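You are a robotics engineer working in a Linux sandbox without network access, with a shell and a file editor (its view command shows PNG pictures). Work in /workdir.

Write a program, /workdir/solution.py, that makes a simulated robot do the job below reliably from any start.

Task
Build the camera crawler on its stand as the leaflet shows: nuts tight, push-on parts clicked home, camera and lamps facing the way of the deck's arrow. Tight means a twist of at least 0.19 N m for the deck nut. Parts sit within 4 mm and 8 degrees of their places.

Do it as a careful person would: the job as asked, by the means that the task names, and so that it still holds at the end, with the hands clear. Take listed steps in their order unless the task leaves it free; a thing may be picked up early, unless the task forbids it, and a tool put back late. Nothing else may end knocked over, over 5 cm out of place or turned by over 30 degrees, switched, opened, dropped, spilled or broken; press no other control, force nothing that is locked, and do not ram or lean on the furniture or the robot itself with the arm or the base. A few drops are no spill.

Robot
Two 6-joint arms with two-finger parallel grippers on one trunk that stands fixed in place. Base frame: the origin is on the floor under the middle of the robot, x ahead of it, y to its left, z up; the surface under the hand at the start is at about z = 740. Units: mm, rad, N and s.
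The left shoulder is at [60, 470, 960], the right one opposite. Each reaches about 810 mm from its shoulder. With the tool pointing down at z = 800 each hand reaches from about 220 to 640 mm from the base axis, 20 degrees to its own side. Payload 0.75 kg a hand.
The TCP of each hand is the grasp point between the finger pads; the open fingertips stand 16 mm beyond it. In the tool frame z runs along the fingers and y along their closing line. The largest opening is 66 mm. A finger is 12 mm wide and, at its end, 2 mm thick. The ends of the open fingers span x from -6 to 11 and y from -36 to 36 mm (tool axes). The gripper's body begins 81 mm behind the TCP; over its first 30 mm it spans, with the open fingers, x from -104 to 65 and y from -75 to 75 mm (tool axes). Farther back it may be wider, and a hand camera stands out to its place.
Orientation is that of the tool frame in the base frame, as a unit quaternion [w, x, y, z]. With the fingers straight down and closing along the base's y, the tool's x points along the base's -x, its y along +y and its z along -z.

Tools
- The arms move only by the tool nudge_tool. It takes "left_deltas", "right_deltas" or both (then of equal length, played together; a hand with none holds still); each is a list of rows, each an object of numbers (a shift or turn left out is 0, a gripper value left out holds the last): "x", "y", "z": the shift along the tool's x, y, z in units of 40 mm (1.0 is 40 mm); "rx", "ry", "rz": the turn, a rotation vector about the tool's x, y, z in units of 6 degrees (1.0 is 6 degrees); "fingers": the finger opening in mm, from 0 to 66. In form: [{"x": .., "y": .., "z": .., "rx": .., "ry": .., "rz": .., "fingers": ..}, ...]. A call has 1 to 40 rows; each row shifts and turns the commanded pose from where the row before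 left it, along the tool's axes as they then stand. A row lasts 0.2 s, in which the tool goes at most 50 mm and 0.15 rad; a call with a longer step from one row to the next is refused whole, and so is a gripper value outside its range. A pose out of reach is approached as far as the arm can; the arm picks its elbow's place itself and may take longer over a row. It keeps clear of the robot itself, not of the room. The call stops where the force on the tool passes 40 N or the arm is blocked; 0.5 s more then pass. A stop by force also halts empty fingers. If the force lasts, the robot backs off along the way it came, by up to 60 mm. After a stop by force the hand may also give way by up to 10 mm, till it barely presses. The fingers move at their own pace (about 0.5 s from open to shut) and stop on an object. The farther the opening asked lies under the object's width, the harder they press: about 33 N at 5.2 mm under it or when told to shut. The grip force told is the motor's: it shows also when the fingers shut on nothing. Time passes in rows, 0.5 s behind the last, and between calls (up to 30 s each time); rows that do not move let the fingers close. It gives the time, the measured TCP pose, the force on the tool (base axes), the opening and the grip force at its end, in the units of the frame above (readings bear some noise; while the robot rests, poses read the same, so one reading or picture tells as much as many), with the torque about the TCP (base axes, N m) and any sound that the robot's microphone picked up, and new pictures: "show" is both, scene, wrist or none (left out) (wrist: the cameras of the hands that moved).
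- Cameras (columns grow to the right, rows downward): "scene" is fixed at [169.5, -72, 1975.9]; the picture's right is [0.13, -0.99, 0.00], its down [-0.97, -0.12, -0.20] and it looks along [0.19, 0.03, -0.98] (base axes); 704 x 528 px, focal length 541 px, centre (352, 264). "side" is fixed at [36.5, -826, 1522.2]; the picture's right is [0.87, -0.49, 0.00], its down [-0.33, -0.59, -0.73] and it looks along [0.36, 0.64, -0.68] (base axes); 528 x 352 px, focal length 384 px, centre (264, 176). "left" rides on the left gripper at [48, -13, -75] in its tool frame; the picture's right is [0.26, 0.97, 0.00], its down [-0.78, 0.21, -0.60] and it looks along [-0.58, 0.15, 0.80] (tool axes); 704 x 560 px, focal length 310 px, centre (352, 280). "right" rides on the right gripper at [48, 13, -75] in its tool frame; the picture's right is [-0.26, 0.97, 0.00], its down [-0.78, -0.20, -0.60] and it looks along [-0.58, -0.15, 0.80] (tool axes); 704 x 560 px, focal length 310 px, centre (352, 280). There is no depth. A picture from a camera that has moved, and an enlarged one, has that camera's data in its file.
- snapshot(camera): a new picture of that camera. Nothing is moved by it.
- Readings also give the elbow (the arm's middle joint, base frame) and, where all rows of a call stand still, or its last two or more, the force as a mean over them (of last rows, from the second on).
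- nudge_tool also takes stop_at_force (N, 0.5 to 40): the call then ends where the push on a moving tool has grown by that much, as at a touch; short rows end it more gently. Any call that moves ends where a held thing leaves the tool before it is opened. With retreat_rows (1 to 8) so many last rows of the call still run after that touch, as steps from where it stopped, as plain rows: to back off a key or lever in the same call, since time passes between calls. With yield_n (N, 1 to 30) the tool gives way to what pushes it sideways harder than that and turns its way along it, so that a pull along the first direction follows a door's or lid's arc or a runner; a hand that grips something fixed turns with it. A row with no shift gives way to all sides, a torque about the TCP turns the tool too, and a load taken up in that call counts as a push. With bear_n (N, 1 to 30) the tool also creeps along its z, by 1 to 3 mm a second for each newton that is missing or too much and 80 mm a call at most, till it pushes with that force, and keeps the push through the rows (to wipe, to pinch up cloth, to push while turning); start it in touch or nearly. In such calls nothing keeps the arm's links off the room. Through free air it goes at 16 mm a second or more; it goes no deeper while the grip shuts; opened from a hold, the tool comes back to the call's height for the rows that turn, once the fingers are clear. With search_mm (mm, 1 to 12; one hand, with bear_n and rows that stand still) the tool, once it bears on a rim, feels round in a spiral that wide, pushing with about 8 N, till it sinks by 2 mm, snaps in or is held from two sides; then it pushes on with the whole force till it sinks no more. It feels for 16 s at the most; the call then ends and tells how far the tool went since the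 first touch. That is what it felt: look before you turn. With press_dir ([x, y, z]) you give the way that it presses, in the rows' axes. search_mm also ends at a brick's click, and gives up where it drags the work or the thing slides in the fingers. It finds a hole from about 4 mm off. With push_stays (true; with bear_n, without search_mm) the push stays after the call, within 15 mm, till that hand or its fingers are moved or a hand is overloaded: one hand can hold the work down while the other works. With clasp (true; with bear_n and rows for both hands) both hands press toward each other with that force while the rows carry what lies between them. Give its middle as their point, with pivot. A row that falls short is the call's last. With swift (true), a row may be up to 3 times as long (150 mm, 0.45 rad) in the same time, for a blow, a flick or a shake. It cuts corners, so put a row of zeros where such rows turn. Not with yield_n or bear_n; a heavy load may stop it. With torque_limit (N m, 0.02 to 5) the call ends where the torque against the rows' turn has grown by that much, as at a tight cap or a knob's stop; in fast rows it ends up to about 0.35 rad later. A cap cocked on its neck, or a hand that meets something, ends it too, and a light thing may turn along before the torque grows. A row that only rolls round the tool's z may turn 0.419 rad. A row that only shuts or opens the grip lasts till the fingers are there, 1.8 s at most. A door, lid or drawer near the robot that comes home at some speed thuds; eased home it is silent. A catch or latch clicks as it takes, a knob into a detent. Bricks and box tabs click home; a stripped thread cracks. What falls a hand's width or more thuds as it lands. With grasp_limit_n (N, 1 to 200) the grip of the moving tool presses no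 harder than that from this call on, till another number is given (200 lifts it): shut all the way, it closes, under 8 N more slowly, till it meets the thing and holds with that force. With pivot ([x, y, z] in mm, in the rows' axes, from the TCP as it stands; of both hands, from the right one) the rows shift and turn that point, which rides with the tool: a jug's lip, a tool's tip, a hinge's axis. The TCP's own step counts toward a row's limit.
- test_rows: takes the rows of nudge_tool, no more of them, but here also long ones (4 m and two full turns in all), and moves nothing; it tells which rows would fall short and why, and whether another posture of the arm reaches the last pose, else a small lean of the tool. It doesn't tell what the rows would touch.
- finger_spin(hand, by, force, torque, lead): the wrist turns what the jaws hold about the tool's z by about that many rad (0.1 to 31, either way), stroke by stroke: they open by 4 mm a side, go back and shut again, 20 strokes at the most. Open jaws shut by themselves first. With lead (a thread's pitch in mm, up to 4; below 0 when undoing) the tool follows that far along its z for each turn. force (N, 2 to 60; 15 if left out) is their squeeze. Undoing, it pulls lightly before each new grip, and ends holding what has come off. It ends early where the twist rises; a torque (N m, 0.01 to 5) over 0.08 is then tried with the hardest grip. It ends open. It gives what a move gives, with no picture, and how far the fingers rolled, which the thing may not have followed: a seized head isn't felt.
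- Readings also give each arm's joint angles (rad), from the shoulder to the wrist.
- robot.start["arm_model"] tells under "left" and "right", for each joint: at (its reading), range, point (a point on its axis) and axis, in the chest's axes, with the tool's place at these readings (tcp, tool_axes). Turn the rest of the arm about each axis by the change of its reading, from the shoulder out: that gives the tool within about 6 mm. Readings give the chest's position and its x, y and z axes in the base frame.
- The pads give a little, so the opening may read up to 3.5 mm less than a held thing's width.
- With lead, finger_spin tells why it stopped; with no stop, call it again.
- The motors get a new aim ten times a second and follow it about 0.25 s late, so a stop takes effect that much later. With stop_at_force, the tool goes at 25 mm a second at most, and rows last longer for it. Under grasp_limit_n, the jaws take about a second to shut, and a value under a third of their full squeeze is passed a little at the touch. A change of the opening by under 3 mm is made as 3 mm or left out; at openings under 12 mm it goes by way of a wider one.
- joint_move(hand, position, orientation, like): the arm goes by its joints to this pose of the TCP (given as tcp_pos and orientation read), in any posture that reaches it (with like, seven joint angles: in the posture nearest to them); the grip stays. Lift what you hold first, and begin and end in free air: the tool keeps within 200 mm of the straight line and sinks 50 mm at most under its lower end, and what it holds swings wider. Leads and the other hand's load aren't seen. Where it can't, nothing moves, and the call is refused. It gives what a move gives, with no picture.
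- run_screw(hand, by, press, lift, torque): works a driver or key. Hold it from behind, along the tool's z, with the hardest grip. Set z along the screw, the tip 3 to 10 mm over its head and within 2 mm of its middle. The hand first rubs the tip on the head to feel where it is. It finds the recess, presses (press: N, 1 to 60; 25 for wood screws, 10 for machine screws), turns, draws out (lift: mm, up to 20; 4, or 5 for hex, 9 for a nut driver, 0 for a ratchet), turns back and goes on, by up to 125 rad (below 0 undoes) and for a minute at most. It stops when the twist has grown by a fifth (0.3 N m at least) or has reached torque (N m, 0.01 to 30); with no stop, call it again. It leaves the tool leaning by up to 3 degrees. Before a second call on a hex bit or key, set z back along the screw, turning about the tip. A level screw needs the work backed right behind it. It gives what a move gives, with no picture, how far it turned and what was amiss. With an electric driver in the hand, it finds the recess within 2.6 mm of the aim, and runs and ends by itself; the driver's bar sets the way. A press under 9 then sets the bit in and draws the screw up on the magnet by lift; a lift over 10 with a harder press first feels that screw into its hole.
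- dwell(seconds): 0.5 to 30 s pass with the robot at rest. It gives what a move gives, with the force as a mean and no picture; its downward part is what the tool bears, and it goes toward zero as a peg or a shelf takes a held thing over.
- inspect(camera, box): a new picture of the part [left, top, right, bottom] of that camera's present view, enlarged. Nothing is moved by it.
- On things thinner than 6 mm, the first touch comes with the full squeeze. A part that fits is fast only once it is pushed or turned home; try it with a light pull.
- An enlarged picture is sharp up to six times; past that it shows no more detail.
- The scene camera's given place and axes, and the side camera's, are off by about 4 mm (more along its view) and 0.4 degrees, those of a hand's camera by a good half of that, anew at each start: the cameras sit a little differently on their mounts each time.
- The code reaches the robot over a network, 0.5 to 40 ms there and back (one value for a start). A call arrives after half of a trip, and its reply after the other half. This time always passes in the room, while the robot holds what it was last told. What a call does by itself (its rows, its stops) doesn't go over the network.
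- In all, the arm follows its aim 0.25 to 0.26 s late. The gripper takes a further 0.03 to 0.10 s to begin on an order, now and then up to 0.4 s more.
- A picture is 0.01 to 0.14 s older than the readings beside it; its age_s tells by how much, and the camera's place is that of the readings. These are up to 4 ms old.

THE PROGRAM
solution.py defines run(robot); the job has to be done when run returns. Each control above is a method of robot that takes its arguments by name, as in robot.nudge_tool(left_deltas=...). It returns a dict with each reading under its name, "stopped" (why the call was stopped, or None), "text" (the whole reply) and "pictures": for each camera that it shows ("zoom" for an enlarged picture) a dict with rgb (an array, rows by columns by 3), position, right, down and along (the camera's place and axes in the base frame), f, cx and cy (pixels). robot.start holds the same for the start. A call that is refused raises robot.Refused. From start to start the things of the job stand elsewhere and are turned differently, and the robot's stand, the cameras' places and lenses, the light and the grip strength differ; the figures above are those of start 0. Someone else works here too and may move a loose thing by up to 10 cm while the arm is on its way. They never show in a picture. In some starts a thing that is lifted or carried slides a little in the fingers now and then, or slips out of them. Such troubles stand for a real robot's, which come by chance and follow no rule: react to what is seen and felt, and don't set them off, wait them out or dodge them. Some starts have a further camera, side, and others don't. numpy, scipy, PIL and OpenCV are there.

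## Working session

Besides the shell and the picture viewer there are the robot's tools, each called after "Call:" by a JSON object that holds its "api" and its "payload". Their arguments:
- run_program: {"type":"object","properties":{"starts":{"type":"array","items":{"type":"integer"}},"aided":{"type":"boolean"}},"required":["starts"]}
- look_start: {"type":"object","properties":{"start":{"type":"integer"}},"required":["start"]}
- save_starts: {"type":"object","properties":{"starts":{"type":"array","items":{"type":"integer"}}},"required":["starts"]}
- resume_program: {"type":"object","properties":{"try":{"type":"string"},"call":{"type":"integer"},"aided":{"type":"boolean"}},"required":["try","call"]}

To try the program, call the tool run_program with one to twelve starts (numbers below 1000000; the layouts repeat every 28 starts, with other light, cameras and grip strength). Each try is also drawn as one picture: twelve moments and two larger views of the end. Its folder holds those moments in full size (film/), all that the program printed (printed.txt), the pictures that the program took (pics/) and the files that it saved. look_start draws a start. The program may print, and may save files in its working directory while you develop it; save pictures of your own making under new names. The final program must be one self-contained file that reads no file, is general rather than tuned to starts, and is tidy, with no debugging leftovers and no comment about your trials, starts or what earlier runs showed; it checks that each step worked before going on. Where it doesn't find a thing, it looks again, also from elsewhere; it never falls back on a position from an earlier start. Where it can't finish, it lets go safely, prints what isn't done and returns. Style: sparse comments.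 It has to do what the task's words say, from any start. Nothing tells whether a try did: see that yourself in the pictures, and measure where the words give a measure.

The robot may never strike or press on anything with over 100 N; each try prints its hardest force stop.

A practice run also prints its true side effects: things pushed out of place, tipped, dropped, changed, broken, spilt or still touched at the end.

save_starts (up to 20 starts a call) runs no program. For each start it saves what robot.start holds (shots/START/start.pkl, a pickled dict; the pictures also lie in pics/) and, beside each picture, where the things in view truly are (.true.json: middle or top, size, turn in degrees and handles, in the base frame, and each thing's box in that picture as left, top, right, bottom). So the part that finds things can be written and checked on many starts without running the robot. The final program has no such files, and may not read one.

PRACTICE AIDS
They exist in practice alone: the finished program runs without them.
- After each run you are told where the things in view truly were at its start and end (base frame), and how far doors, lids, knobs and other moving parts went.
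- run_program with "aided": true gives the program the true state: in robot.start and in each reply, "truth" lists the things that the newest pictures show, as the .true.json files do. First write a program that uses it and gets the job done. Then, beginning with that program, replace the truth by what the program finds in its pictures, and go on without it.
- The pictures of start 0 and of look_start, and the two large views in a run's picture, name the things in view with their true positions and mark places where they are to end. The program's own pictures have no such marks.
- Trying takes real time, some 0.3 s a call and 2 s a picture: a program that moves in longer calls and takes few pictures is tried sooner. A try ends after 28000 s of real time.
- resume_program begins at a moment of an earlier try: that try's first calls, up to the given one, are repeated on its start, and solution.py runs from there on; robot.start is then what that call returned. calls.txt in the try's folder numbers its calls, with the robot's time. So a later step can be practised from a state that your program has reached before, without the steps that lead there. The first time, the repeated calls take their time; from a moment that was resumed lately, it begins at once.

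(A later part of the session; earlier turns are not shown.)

View /workdir/pics/m.png

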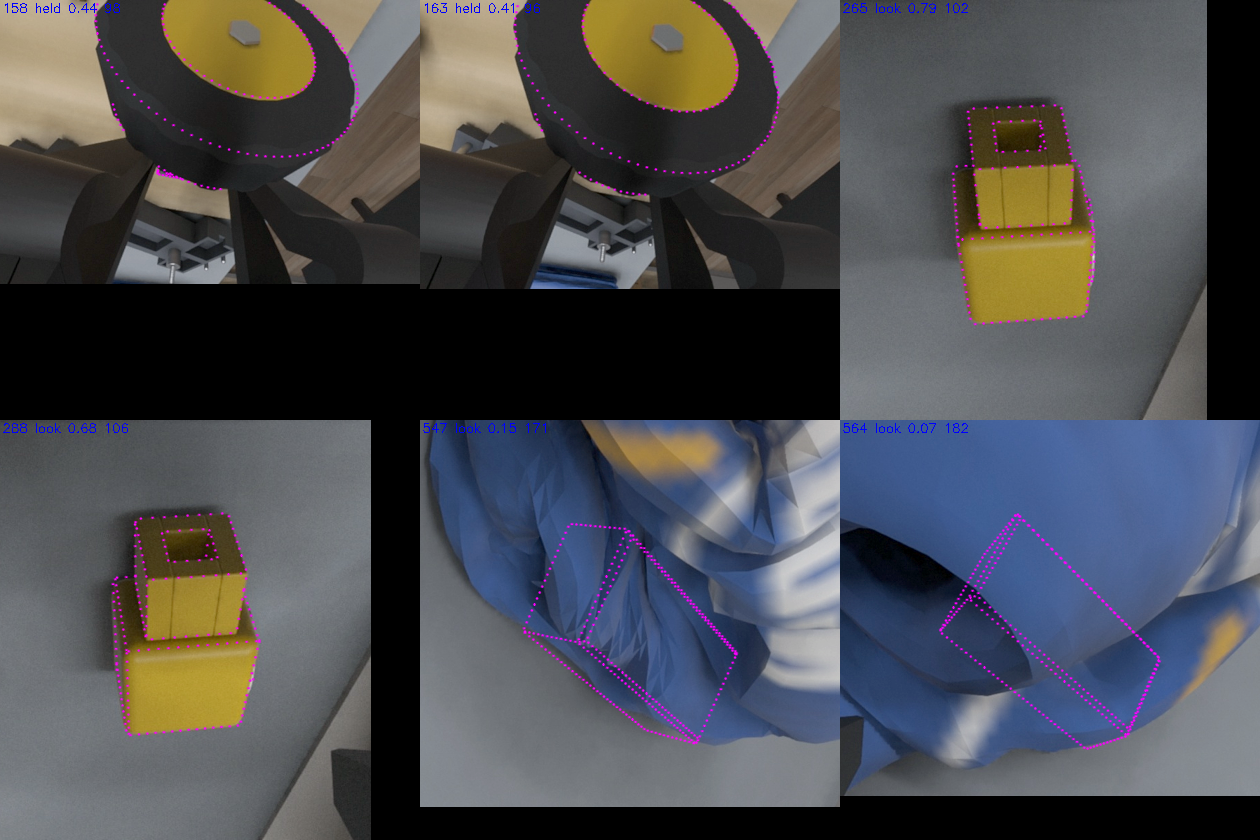

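```bash
cd /workdir/dev; wc -l p*.py; cat p6_find.py
```

```text
   222 p1_geom.py
   291 p2_vision.py
    54 p3_kin.py
   184 p4_parts.py
   289 p5_arm.py
   385 p6_find.py
   552 p7_plan.py
   880 p8_job.py
   142 pm.py
  2999 total


# ---------------------------------------------------------------- finding things

AREA_LO, AREA_HI = np.array([190, -720]), np.array([900, 940])
TRUNK_FRONT, TRUNK_TOP = 174, 900
HUE = np.array([0.1, 0.17, 0.15, 0.09, 0.05, 0.13, 0.055, 0.05, 0.09, 0.04, 0.07])
LIGHT = np.array([(70, 190), (35, 140), (45, 200), (50, 170), (45, 135), (60, 185), (75, 195), (32, 105), (8, 66),
                  (178, 255), (60, 255)])


def relief(shape, T):
    """The corner cell and the heights of the shape's top on a 1 mm grid."""
    corners = apply(T, shape.corners.reshape(-1, 3))
    lo, hi = np.floor(corners.min(0)[:2]).astype(int), np.ceil(corners.max(0)[:2]).astype(int) + 1
    heights = np.full(hi - lo, TABLE, np.float32)
    for s, box_corners in zip(shape.solids, corners.reshape(-1, 8, 3)):
        a, b = np.floor(box_corners.min(0)[:2]).astype(int), np.ceil(box_corners.max(0)[:2]).astype(int) + 1
        x, y = np.mgrid[a[0]:b[0], a[1]:b[1]]
        eye, down = apply(inv(T), np.stack([x, y, np.full(x.shape, 2000)], -1)), -T[2, :3]
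        slope = s.planes[:, :3] @ down + 1e-9
        t = -(eye @ s.planes[:, :3].T + s.planes[:, 3]) / slope
        enter, leave = t[..., slope < 0].max(-1, initial=0), t[..., slope > 0].min(-1, initial=1e6)
        if s.axis:
            w = unit(s.axis[1] - s.axis[0])
            o, e = np.cross(eye - s.axis[0], w), np.cross(down, w) + 1e-6
            disc = (o @ e) ** 2 - e @ e * ((o * o).sum(-1) - s.radius ** 2)
            root = np.sqrt(np.maximum(disc, 0))
            enter, leave = np.maximum(enter, (-o @ e - root) / (e @ e)), np.minimum(leave, (root - o @ e) / (e @ e))
        patch = heights[a[0] - lo[0]:b[0] - lo[0], a[1] - lo[1]:b[1] - lo[1]]
        np.maximum(patch, np.where(enter < leave, 2000 - enter, 0), out=patch)
    return lo, heights


class Terrain:
    """The heights of things on the table, on a 1 mm grid."""

    def __init__(self, things):
        self.heights = np.full(AREA_HI - AREA_LO, TABLE, np.float32)
        self.wider = {0: self.heights}
        for thing in things:
            if thing.relief is None or not np.allclose(thing.relief[0], thing.T, atol=2e-3):
                thing.relief = thing.T, *relief(thing.shape, thing.T)
            corner, heights = thing.relief[1] - AREA_LO, thing.relief[2]
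            a, b = np.maximum(corner, 0), np.minimum(corner + heights.shape, self.heights.shape)
            if (b > a).all():
                patch, (i, j), (k, m) = self.heights[a[0]:b[0], a[1]:b[1]], a - corner, b - corner
                np.maximum(patch, heights[i:k, j:m], out=patch)

    def under(self, points, margin=0):
        if margin not in self.wider:
            disc = cv2.getStructuringElement(cv2.MORPH_ELLIPSE, (2 * margin + 1,) * 2)
            self.wider[margin] = cv2.dilate(self.heights, disc)
        return lookup(self.wider[margin], points)

    def room(self, points, margin=0):
        """How high the lowest of the points stands over what lies within the margin of it, be that the robot's trunk."""
        return (points[..., 2] - np.where(points[..., 0] < TRUNK_FRONT + margin / 2, TRUNK_TOP, self.under(points, margin))).min(-1)


def lookup(grid, points):
    cell = np.clip((points[..., :2] - AREA_LO + 0.5).astype(int), 0, np.array(grid.shape) - 1)
    return grid[cell[..., 0], cell[..., 1]]


def slid(kind, T, eye, rise):
    """The pose moved along the line of sight from eye till it has risen so far."""
    sight = apply(T, kind.shape.middle) - eye
    return frame(sight * rise / min(sight[2], -0.4 * norm(sight))) @ T


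def restings(kind, T, terrain, eye, degrees):
    """The resting pose next to T, on the line of sight from eye, on each level of the ground there."""
    up = min((rest[2, :3] @ S[:3, :3].T for rest in kind.rests for S in kind.twins), key=lambda u: -u @ T[2, :3])
    if angle(up, T[2, :3]) > degrees:
        return []
    middle = apply(T, kind.shape.middle)
    T = frame(middle, align(T[:3, :3] @ up, EZ)) @ frame(-middle) @ T
    points = apply(T, kind.shape.skin)
    low = points[:, 2].min()
    levels, counts = np.unique(terrain.under(points[points[:, 2] < low + 1]).round(), return_counts=True)
    return [slid(kind, T, eye, level - low) for level in levels[np.argsort(-counts)[:2]] if abs(level - low) < 14]


def settled(kind, T, terrain, eye):
    """The resting pose next to T where the thing lies on level ground, else T."""
    for rest in restings(kind, T, terrain, eye, 14):
        points = apply(rest, kind.shape.skin)
        if np.ptp(terrain.under(points[points[:, 2] < points[:, 2].min() + 1], 2)) < 1 and terrain.room(points) > -0.5:
            return rest
    return T


def tipped(kind, T, terrain):
    """The pose tipped and lowered till the thing rests on uneven ground."""
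    for _ in range(3):
        points, middle = apply(T, kind.shape.skin), apply(T, kind.shape.middle)
        levers = np.c_[np.ones(len(points)), np.cross(points - middle, EZ)[:, :2]]
        step = linprog((1, 0, 0), -levers, points[:, 2] - terrain.under(points), bounds=((-99, 99), (-0.1, 0.1), (-0.1, 0.1))).x
        T = T if step is None else frame(middle + step[0] * EZ, rot(np.r_[step[1:], 0])) @ frame(-middle) @ T
    return T


def fit_lying(view, kind, T, terrain, others, mm):
    """Fit a thing that lies about, and most likely lies level."""
    def search(T, prior, mm):
        return seek(view, kind.shape, T, prior, others, mm, (0, -12, 12) if mm > 8 else (0,))

    def sunk(T):
        points = apply(T, kind.shape.skin)
        return np.percentile(terrain.under(points) - points[:, 2], 97)

    eye, found = view.T[:3, 3], search(T, spread((mm, mm, 5), 8), mm)
    rests = [(S, 3) for S in restings(kind, found.T, terrain, eye, 25)]
    rests += [(S, mm) for S in restings(kind, T, terrain, eye, 14) if found.score < 0.55 or kind is NUT]
    levels = [search(S, spread((mm, mm, 0.5), (0.5, 0.5, 5)), mm) for S, mm in rests]
    level = max((f for f in levels if sunk(f.T) < 4), key=lambda f: f.score, default=None)
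    best = max(found.score, level.score if level else 0)
    if best < 0.65 and np.ptp(terrain.under(apply(found.T, kind.shape.skin))) > 3:
        leaning = max((search(tipped(kind, S, terrain), spread((mm, mm, 1), (1.5, 1.5, 5)), mm) for S in (T, found.T)), key=lambda f: f.score)
        if leaning.score > 1.12 * best:
            return leaning
    if level and level.score > (0.7 if sunk(found.T) > 2.5 else 0.9) * found.score:
        return level
    return found._replace(T=slid(kind, found.T, eye, np.clip(sunk(found.T), 0, 3)))


def paint_odds(rgb):
    """For each pixel, the log odds of each paint against the bare ground, and how much it looks like the table."""
    rgb = rgb.astype(np.float32)
    hue, light = tint(rgb), np.log(rgb.mean(-1) + 1)

    def like(centre, width, lo, hi, glare=0.0):
        centre = centre * np.clip(hue @ centre / (centre @ centre), 1 - glare, 1)[..., None]
        off = ((hue - centre) ** 2).sum(-1) / width ** 2 + (light - np.clip(light, np.log(lo), np.log(hi))) ** 2 / 0.01
        return (1 + off / 6) ** -4

    table = like(tint(TABLE_GREY), 0.035, 112, 176)
    likes = [like(TINTS[p], HUE[p], *LIGHT[p], 0.35 * (p <= GREEN)) for p in range(len(HUE))]
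    ground = table + likes[WOOD] + 0.25 * like(tint(TABLE_GREY), 0.04, 80, 120)
    odds = [np.log((a + 0.04) / ((table if p == WOOD else ground) + 0.04)) for p, a in enumerate(likes)]
    odds[METAL] = np.maximum(odds[METAL], 0.2)
    return np.clip(np.dstack(odds), -2, 2.5).astype(np.float32), table


def marked(view, kind, T, others=()):
    """From -1 to 1: whether the kind's mark shows where this pose puts it; 0 where the view can't tell."""
    if kind not in MARKS:
        return 0.0
    normal, inside, beside, _ = MARKS[kind]
    facing = unit(apply(inv(T), view.T[:3, 3]) - inside.mean(0)) @ normal
    colours = []
    for points in (inside, beside):
        c = apply(inv(view.T) @ T, points + normal)
        seen = view.shows(apply(T, points), 2) & (cast([(kind.shape, T), *others], view.T, c / c[:, 2:])[0] > c[:, 2] - 2)
        if facing < 0.12 or seen.mean() < 0.3:
            return 0.0
        colours.append(view.sample(view.pixels(apply(T, points[seen]))).mean(0) + 15)
    contrast = np.log(colours[0][0] / colours[1][0]) * (1 if kind in (BATTERY, RECEIVER) else -1)
    if kind is LAMP:
        contrast = 1.5 * (0.38 - tint(colours[0])[1])
    return float(np.clip(contrast / 0.16 - 1, -1, 1) * min(1, facing / 0.35))


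def lookalikes(kind, T):
    return [T] + [T @ S for S in (MARKS[kind].lookalikes if kind in MARKS else ())]


class Thing:
    """Something on the table; votes gather the evidence for each of its lookalike poses."""

    on_stand = None

    def __init__(self, kind, T):
        self.kind, self.shape, self.T, self.relief = kind, kind.shape, T, None
        self.votes = np.zeros(len(lookalikes(kind, T)))

    @property
    def middle(self):
        return apply(self.T, self.shape.middle)

    @property
    def sure(self):
        return self.votes[0] > self.votes[1:].max(initial=-9) + 0.75

    def vote(self, view, others=(), terrain=None):
        """Weigh the lookalike poses by the view and take the likeliest; given the terrain, the thing lies on it."""
        def laid(T):
            return fit_lying(view, self.kind, settled(self.kind, T, terrain, view.T[:3, 3]), terrain, others, 4)

        poses = lookalikes(self.kind, self.T)
        if len(poses) > 1:
            evidence = np.zeros(len(poses))
            if terrain and self.kind is LAMP:
                poses, scores, _, _ = zip(*map(laid, poses))
                evidence = 5 * (np.array(scores) - max(scores))
            evidence += [marked(view, self.kind, T, others) for T in poses]
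            self.votes += min(1.0, 0.4 / view.grain(self.middle)) * evidence
            best = int(self.votes.argmax())
            self.T, self.votes = poses[best], np.roll(self.votes, -best)
            if terrain and best:
                self.T = laid(self.T).T


Find = namedtuple("Find", "merit T")


class Finder:
    """Finds things in a white-balanced view, given those that are known already and points where there are none."""

    def __init__(self, view, known, ghosts=()):
        self.view, self.known = view, []
        self.small = view.shrunk(1.8 / view.grain(view.on_level(view.size / 2, TABLE)))
        self.odds, table = paint_odds(self.small.rgb)
        v, u = np.indices(table.shape) + 0.5
        ground = self.small.on_level(np.dstack([u, v]), TABLE)[..., :2]
        self.within_reach = np.min([np.linalg.norm(ground - shoulder(side)[:2], axis=2) for side in SIDES], 0) < 770
        self.bare = ((table > 0.12) & ((ground > AREA_LO) & (ground < AREA_HI)).all(-1)).astype(np.uint8)
        labels, stats = cv2.connectedComponentsWithStats(cv2.morphologyEx(self.bare, cv2.MORPH_OPEN, np.ones((5, 5))))[1:3]
        large = (stats[:, 4] > 0.15 * stats[1:, 4].max(initial=1))[labels] & (labels > 0)
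        self.top = np.zeros_like(self.bare)
        if large.any():
            cv2.fillConvexPoly(self.top, cv2.convexHull(cv2.findNonZero(large.astype(np.uint8))), 1)
        self.open = (cv2.dilate(self.top, np.ones((25, 25))) > 0) & (self.small.render(view.hidden) == ANY)
        for point in ghosts:
            self.open &= np.linalg.norm(np.dstack([u, v]) - self.small.pixels(point), axis=2) > 14
        self.rims = cv2.erode(self.top, np.ones((5, 5))) == 0
        self.odds[self.rims] *= np.where(np.arange(len(HUE)) < WOOD, 0.5, 0).astype(np.float32)
        blue = cv2.morphologyEx((self.odds[..., BLUE] > np.where(self.rims, 0.8, 1.6)).astype(np.uint8), cv2.MORPH_CLOSE, np.ones((7, 7)))
        for contour in cv2.findContours(blue, cv2.RETR_EXTERNAL, cv2.CHAIN_APPROX_SIMPLE)[0]:
            if cv2.contourArea(contour) * 1.8 ** 2 > 6500:
                cloth = cv2.fillConvexPoly(0 * blue, cv2.convexHull(contour), 1)
                self.open[cv2.dilate(cloth, np.ones((7, 7))) > 0] = self.top[cv2.dilate(cloth, np.ones((61, 61))) > 0] = 0
        for thing in known:
            self.accept(thing)

    def ground(self):
        """Where the bare table and what stands on it are, on the terrain's grid."""
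        x, y = np.mgrid[AREA_LO[0]:AREA_HI[0], AREA_LO[1]:AREA_HI[1]]
        uv = self.small.pixels(np.dstack([x, y, np.full(x.shape, TABLE)])).astype(np.float32)
        return cv2.remap(self.top, uv, None, cv2.INTER_NEAREST)

    def accept(self, thing):
        self.known.append(thing)
        covered = (self.small.render([(thing.shape, thing.T)]) != ANY).astype(np.uint8)
        if thing.kind in (RACK, BOARD):
            self.odds[covered > 0, WOOD] = 0
            line = outline(self.small, thing.shape, thing.T)
            u, v = self.small.pixels(apply(thing.T, line.points)).astype(int).T
            covered[:] = 0
            covered[v, u] = 1
        else:
            self.open &= cv2.dilate(covered, np.ones((21, 21) if thing.kind is LEAFLET else (3, 3))) == 0
        self.rims |= cv2.dilate(covered, np.ones((5, 5))) > 0

    def reopen(self):
        """Search also where the known things don't look as they should."""
        paints = self.small.render([(t.shape, t.T) for t in self.known if t.kind not in FIXTURES] + self.view.hidden)
        odd = (paints < METAL) & (np.take_along_axis(self.odds, np.minimum(paints, METAL)[..., None], 2)[..., 0] < 0)
        odd = cv2.dilate(cv2.morphologyEx(odd.astype(np.uint8), cv2.MORPH_OPEN, np.ones((4, 4))), np.ones((9, 9))) > 0
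        self.open, self.rims = self.open | odd, self.rims & ~odd

    def peaks(self, signal, size, most):
        signal = cv2.GaussianBlur(signal * self.open, (0, 0), size)
        found, first = [], signal.max()
        while len(found) < most and signal.max() > 0.25 * first:
            found.append(cv2.minMaxLoc(signal)[3])
            cv2.circle(signal, found[-1], max(int(3.2 * size), 8), 0, -1)
        return np.array(found).reshape(-1, 2) + 0.5

    def seeds(self, kind, most):
        """The likeliest pixels for that kind, by its key paint."""
        size = {WHEEL: 7, CAMERA: 5, BAR: 3, ANTENNA: 3}.get(kind, kind.shape.reach / 6)
        return self.peaks(np.maximum(self.odds[..., kind.key], 0), size, most)

    def nut_seeds(self, most):
        """The likeliest pixels for a nut's hole, a dark spot in a grey disc, and for a nut on its side, by mere contrast."""
        rgb = cv2.GaussianBlur(self.small.rgb.astype(np.float32), (0, 0), 0.7)
        light = np.log(rgb.mean(2) + 10)
        disc = light - 2 * np.linalg.norm(tint(rgb), axis=2)
        ring = np.min([np.roll(disc, step, (0, 1)) for step in ((0, 4), (0, -4), (4, 0), (-4, 0), *grid((-3, 3), (-3, 3)))], 0)
        return (self.peaks(np.maximum(ring - light, 0) * self.within_reach, 0.6, most),
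                self.peaks(np.abs(light - cv2.GaussianBlur(light, (0, 0), 3)) * ~self.rims * self.within_reach, 3.6, most + 3))

    def support(self, kind, T):
        """From 0 to 1: how well the paints are where this pose puts them."""
        paints = self.small.render([(kind.shape, T)])
        v, u = np.nonzero(paints != ANY)
        return float((self.odds[v, u, paints[v, u]] * self.open[v, u]).sum()) * self.small.grain(T[:3, 3]) ** 2

    def guesses(self, kind, seed):
        """Poses near the seed, best first, from matching the kind's silhouettes in paint."""
        reach, middle = kind.shape.reach, self.small.on_level(seed, TABLE + 15)
        k = max(1, round(min(reach / 16, 9) / self.small.grain(middle)))
        r = int(1.15 * reach / self.small.grain(middle) / k) + 1
        paints = np.unique(kind.shape.paint)
        corner = seed.astype(int) - 2 * r * k
        v, u = (np.clip(corner[i] + np.arange(4 * r * k), 0, self.small.size[i] - 1) for i in (1, 0))
        window = self.odds[np.ix_(v, u, paints)] * self.open[np.ix_(v, u)][..., None]
        window = window.reshape(4 * r, k, 4 * r, k, -1).mean((1, 3))
        lens = View(np.zeros((2 * r, 2 * r, 3)), self.small.f / k, *((self.small.centre - corner) / k - r), self.small.T)
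        yaws = range(-24, 25, 6) if kind in FIXTURES else range(0, 360, 15)
        found = []
        for n, rest in enumerate(kind.rests):
            ground = self.small.on_level(seed, TABLE + 4 + apply(rest, kind.shape.middle)[2]) * (1, 1, 0) + (0, 0, TABLE + 4)
            tried = []
            for yaw in yaws:
                T = frame(ground) @ turn(EZ, yaw) @ rest
                if tried and (np.abs((T @ kind.twins)[:, None, :3, :3] - tried).max((2, 3)) < 0.02).any():
                    continue
                tried.append(T[:3, :3])
                mask = (lens.render([(kind.shape, T)])[..., None] == paints).astype(np.float32)
                _, best, _, at = cv2.minMaxLoc(cv2.matchTemplate(window, mask, cv2.TM_CCORR))
                c = apply(T, kind.shape.middle)
                found.append(Find(best * (1 - 0.01 * n), frame(lens.on_level(lens.pixels(c) + at - r, c[2]) - c) @ T))
        return sorted(found, key=lambda f: -f.merit)

    def lay(self, kind, T, terrain):
        """The pose slid along the line of sight till it lies on the terrain."""
        for _ in range(2):
            points = apply(T, kind.shape.skin)
            sunk = np.sort(terrain.under(points) - points[:, 2])[-4] if kind not in FIXTURES else TABLE - T[2, 3]
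            T = slid(kind, T, self.view.T[:3, 3], sunk)
        return T

    def refine(self, kind, T, mm):
        others = [(t.shape, t.T) for t in self.known if t.kind not in FIXTURES and norm(t.middle - T[:3, 3]) < 250]
        flat = kind in (*FIXTURES, STAND)
        prior = spread((15, 15, 0.1), (0.05, 0.05, 8)) if flat else spread((10, 10, 2), 3 if kind is NUT else 9)
        return seek(self.view.shrunk(kind.shape.reach / 150 / self.view.grain(T[:3, 3])), kind.shape, T, prior, others + self.view.hidden, mm,
                    (-5, 0, 5) if kind in (STAND, CHASSIS, DECK) else (0,))

    def shortlist(self, kind, count, thorough):
        """Rough poses that are worth fitting."""
        if kind is NUT:
            holes, spots = ([frame(self.small.on_level(seed, TABLE + z) - (0, 0, z)) for seed in seeds]
                            for z, seeds in zip((25, 15), self.nut_seeds(count + 2)))
            return ([T @ way for T in holes + spots * thorough for way in kind.rests[::2]]
                    + [T @ S @ kind.rests[1] for T in spots * thorough for S in spins(20)])
        seeds = self.seeds(kind, count + (kind is RACK if kind in FIXTURES else 3 + 3 * thorough))
        if kind is RACK:
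            seeds = sorted(seeds, key=lambda seed: self.small.on_level(seed, TABLE)[1])[:1]
        pools = [self.guesses(kind, seed) for seed in seeds]
        poses = []
        for pool in pools:
            picked = []
            for merit, T in pool:
                if merit < max(0.75 * pool[0].merit, 0.35 * max(p[0].merit for p in pools)) or len(picked) > len(kind.rests):
                    break
                if all(norm(gap(kind.twin_near(T, S), S) * (1, 1, 1, 50, 50, 50)) > 20 for S in picked):
                    picked.append(T)
            poses += picked
        return poses

    def take(self, kind, count, poses, mm, lenient=False):
        """Fit the poses and accept up to count of them."""
        pool, things = [], []
        for T in poses:
            F = self.refine(kind, T, mm)
            least = (0.12 if kind in FIXTURES else 0.6 if kind is NUT else 0.3) * (1 if not lenient else 0.85 if kind is NUT else 0.7)
            if F.score > least and F.count > 35 * (kind is NUT):
                merit = (F.score - 0.8 * least) * F.count * (1 if kind is NUT else self.support(kind, F.T))
                pool += [Find(merit * (1 + 0.45 * marked(self.view, kind, S)), S) for S in lookalikes(kind, F.T)]
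        for merit, T in sorted(pool, key=lambda f: -f.merit):
            thing = Thing(kind, T)
            uv = self.small.pixels(apply(T, kind.shape.skin)).clip(0, self.small.size - 1).astype(int)
            if len(things) < count and merit > 0.3 * max(f.merit for f in pool) > 0 and (kind in FIXTURES or self.open[uv[:, 1], uv[:, 0]].mean() > 0.5):
                things.append(thing)
                self.accept(thing)
        return things

    def find(self, kind, count):
        """Up to count new things of that kind."""
        fixtures = [t for t in self.known if t.kind in FIXTURES]
        places = [t.T @ T for t in fixtures if t.kind is RACK for T in RACK_PLACES.get(kind, ())]
        places = [T for T in places if all(t.kind is not kind or norm(t.T[:3, 3] - T[:3, 3]) > 15 for t in self.known)]
        things = self.take(kind, count, places, 5)
        terrain = Terrain([t for t in self.known if t.kind in (*FIXTURES, STAND) or t.on_stand is not None])
        for thorough in (False, False, True):
            if len(things) < count:
                poses = [self.lay(kind, T, terrain) for T in self.shortlist(kind, count - len(things), thorough)]
                things += self.take(kind, count - len(things), poses, 10 + kind.shape.reach / 15, thorough)
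        for thing in things if kind not in FIXTURES else ():
            thing.T = settled(kind, thing.T, terrain, self.view.T[:3, 3])
        return things
```

```bash
cd /workdir/dev; cat t17.sh; cat t17.py 2>/dev/null | head -80; ls ../shots | head -50
```

```text
export OMP_NUM_THREADS=1 OPENBLAS_NUM_THREADS=1
python3 t17.py a $(seq 0 13) > /tmp/a.txt 2>&1 & python3 t17.py b $(seq 14 27) > /tmp/b.txt 2>&1; wait; cat /tmp/a.txt /tmp/b.txt
python3 -c "
from util import *; import pickle
a,b=[pickle.load(open(f'/tmp/ims{x}.pkl','rb')) for x in 'ab']; save(tile(a[0]+b[0],12),'m2'); save(tile((a[1]+b[1])[:48],8))"
from lib import *
ims=[]; bad=[]
for s in map(int,sys.argv[2:]):
    v,tr=scene(s); t0=time.time(); f=Finder(v,[]); out=[]
    for k in KINDS:
        th=f.find(k,k.count)
        if len(th)<k.count: out.append(f'MISSING {k.name}')
    dt=time.time()-t0
    pickle.dump([(KINDS.index(t.kind),t.T) for t in f.known],open(f'/tmp/found{s}.pkl','wb'))
    m=[(t,min([x for x in f.known if x.kind is NAME[t['name']]] or f.known,key=lambda x:norm(x.middle-t['centre']))) for t in tr if any(x.kind is NAME[t['name']] for x in f.known)]
    off=np.median([x.middle-t['centre'] for t,x in m],0)*(1,1,0)
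    for t,x in m:
        d=x.middle-t['centre']-off; tl=angle(x.T[:3,2],EZ)
        if norm(d)>10 or abs(tl-t['tilt'])>13: out.append(f"{x.kind.name} d{d.round()} tilt {tl:.0f}/{t['tilt']}"); bad.append(draw(v,x.shape,x.T if norm(d)<30 else frame(-d)@x.T,size=200,pad=25,text=f'{s} {x.merit:.0f} {norm(d):.0f}'))
    ims+=[draw(v,x.shape,x.T,size=110,pad=5,text=f'{s}') for x in f.known if x.kind in (LAMP,)]
    print(s,f'{dt:.0f}s',off[:2].round(),out,flush=True)
pickle.dump((ims,bad),open(f'/tmp/ims{sys.argv[1]}.pkl','wb'))
0
1
10
11
12
13
14
15
16
17
18
19
2
20
21
22
23
24
25
26
27
28
29
3
30
31
32
33
34
35
36
37
38
39
4
5
6
7
8
9
```

```bash
cd /workdir/dev; ls ../runs/045_start1025 | head -30; grep -n -i "battery" ../runs/045_start1025/log.txt | cut -c1-220 | head -40
```

```text
calls.txt
ck1030.pkl
ck1031.pkl
ck1055.pkl
ck1067.pkl
ck1068.pkl
ck1096.pkl
ck1111.pkl
ck1112.pkl
ck1137.pkl
ck1153.pkl
ck1165.pkl
ck1166.pkl
ck117.pkl
ck1193.pkl
ck1217.pkl
ck1243.pkl
ck1252.pkl
ck1253.pkl
ck1278.pkl
ck1290.pkl
ck1291.pkl
ck1315.pkl
ck1333.pkl
ck1342.pkl
ck1343.pkl
ck1368.pkl
ck1376.pkl
ck1383.pkl
ck1409.pkl
200:[186] fit stays battery 0.21 115 [-0.   0.2  0.1  1.9 -0.3 -0.1] at [811.  793.7 753.6] [ 0.  -0.5]
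259:[286] fit stays battery 0.19 99 [ 0.5 -0.4  0.2  0.7  0.8 -0.8] at [812.8 797.3 757.7] [ 0.  -0.4]
284:[310] fit stays battery 0.25 99 [ 0.2  1.7  0.8  0.9  0.8 -1.2] at [831.1 795.9 754.3] [0. 0.]
431:[547] fit look battery 0.15 171 [ 4.  -0.5 -0.  -0.   0.  -0.4] at [833.3 793.7 753.5] [0. 0.]
432:[547] TROUBLE the battery is not where it was @ ['advance', 'fit_next', 'take', 'approach'] 
448:[564] fit look battery 0.07 182 [-3.4 -3.3  3.6  6.7 -1.5 -5.9] at [777.9 802.9 757.1] [ 0.  -0.3]
449:[564] TROUBLE the battery is not where it was @ ['advance', 'fit_next', 'take', 'approach'] 
465:[581] fit look battery 0.84 175 [ 0.1 -0.2  0.2  0.  -0.1 -0.5] at [370.9 360.5 762.7] [0.6 0. ]
467:[590] fit held battery 0.76 137 [-0.9  0.1  0.7 -0.2  0.1  0.1] at [369.7 358.9 816.6] [1.6 0. ]
468:[592] fit held battery 0.76 145 [ 0.1 -0.1 -0.1  0.1  0.1  0. ] at [333.2  78.3 874.6] [2.6 0. ]
470:[597] fit held battery 0.77 146 [-0.  -0.  -0.1  0.1 -0.  -0. ] at [333.6  75.1 833.8] [3.6 0. ]
472:[598] RELERR battery [0.4 0.1 0. ] tool [ 0.2  0.4 -0. ] base [ 2.2 -0.1 -0.8]
474:[602] say hover battery [-0.4 -0.9 16.7 -0.7 -0.4 -0.1] F [-0.1 -1.  -1.7] w 34.30 t 1122
475:[603] say down battery [-0.5  0.3  7.7  0.1 -0.  -0. ] F [-0.2  0.2 -3.1] w 34.30 t 1124
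476:[604] say down battery [-0.9  0.3  2.5  0.2  0.2  0. ] F [-2.5  4.3 -2.3] w 34.30 t 1125
477:[605] say down battery [ 0.1 -0.4  0.6 -0.  -0.1  0. ] F [ 0.7 -0.6  1.7] w 34.30 t 1126
478:[606] fit held battery 0.73 126 [ 0.2 -0.1 -0.4  0.   0.5 -0.2] at [334.2  74.1 814.5] [4.6 0. ]
479:[606] say seen battery [ 0.1 -0.1  1.   0.4 -0.3  0.2] F [ 0.7 -0.6  1.7] w 34.30 t 1126
482:[613] fit seated battery 0.79 154 [ 0.1 -0.4  0.6 -0.1 -0.  -0. ]
```

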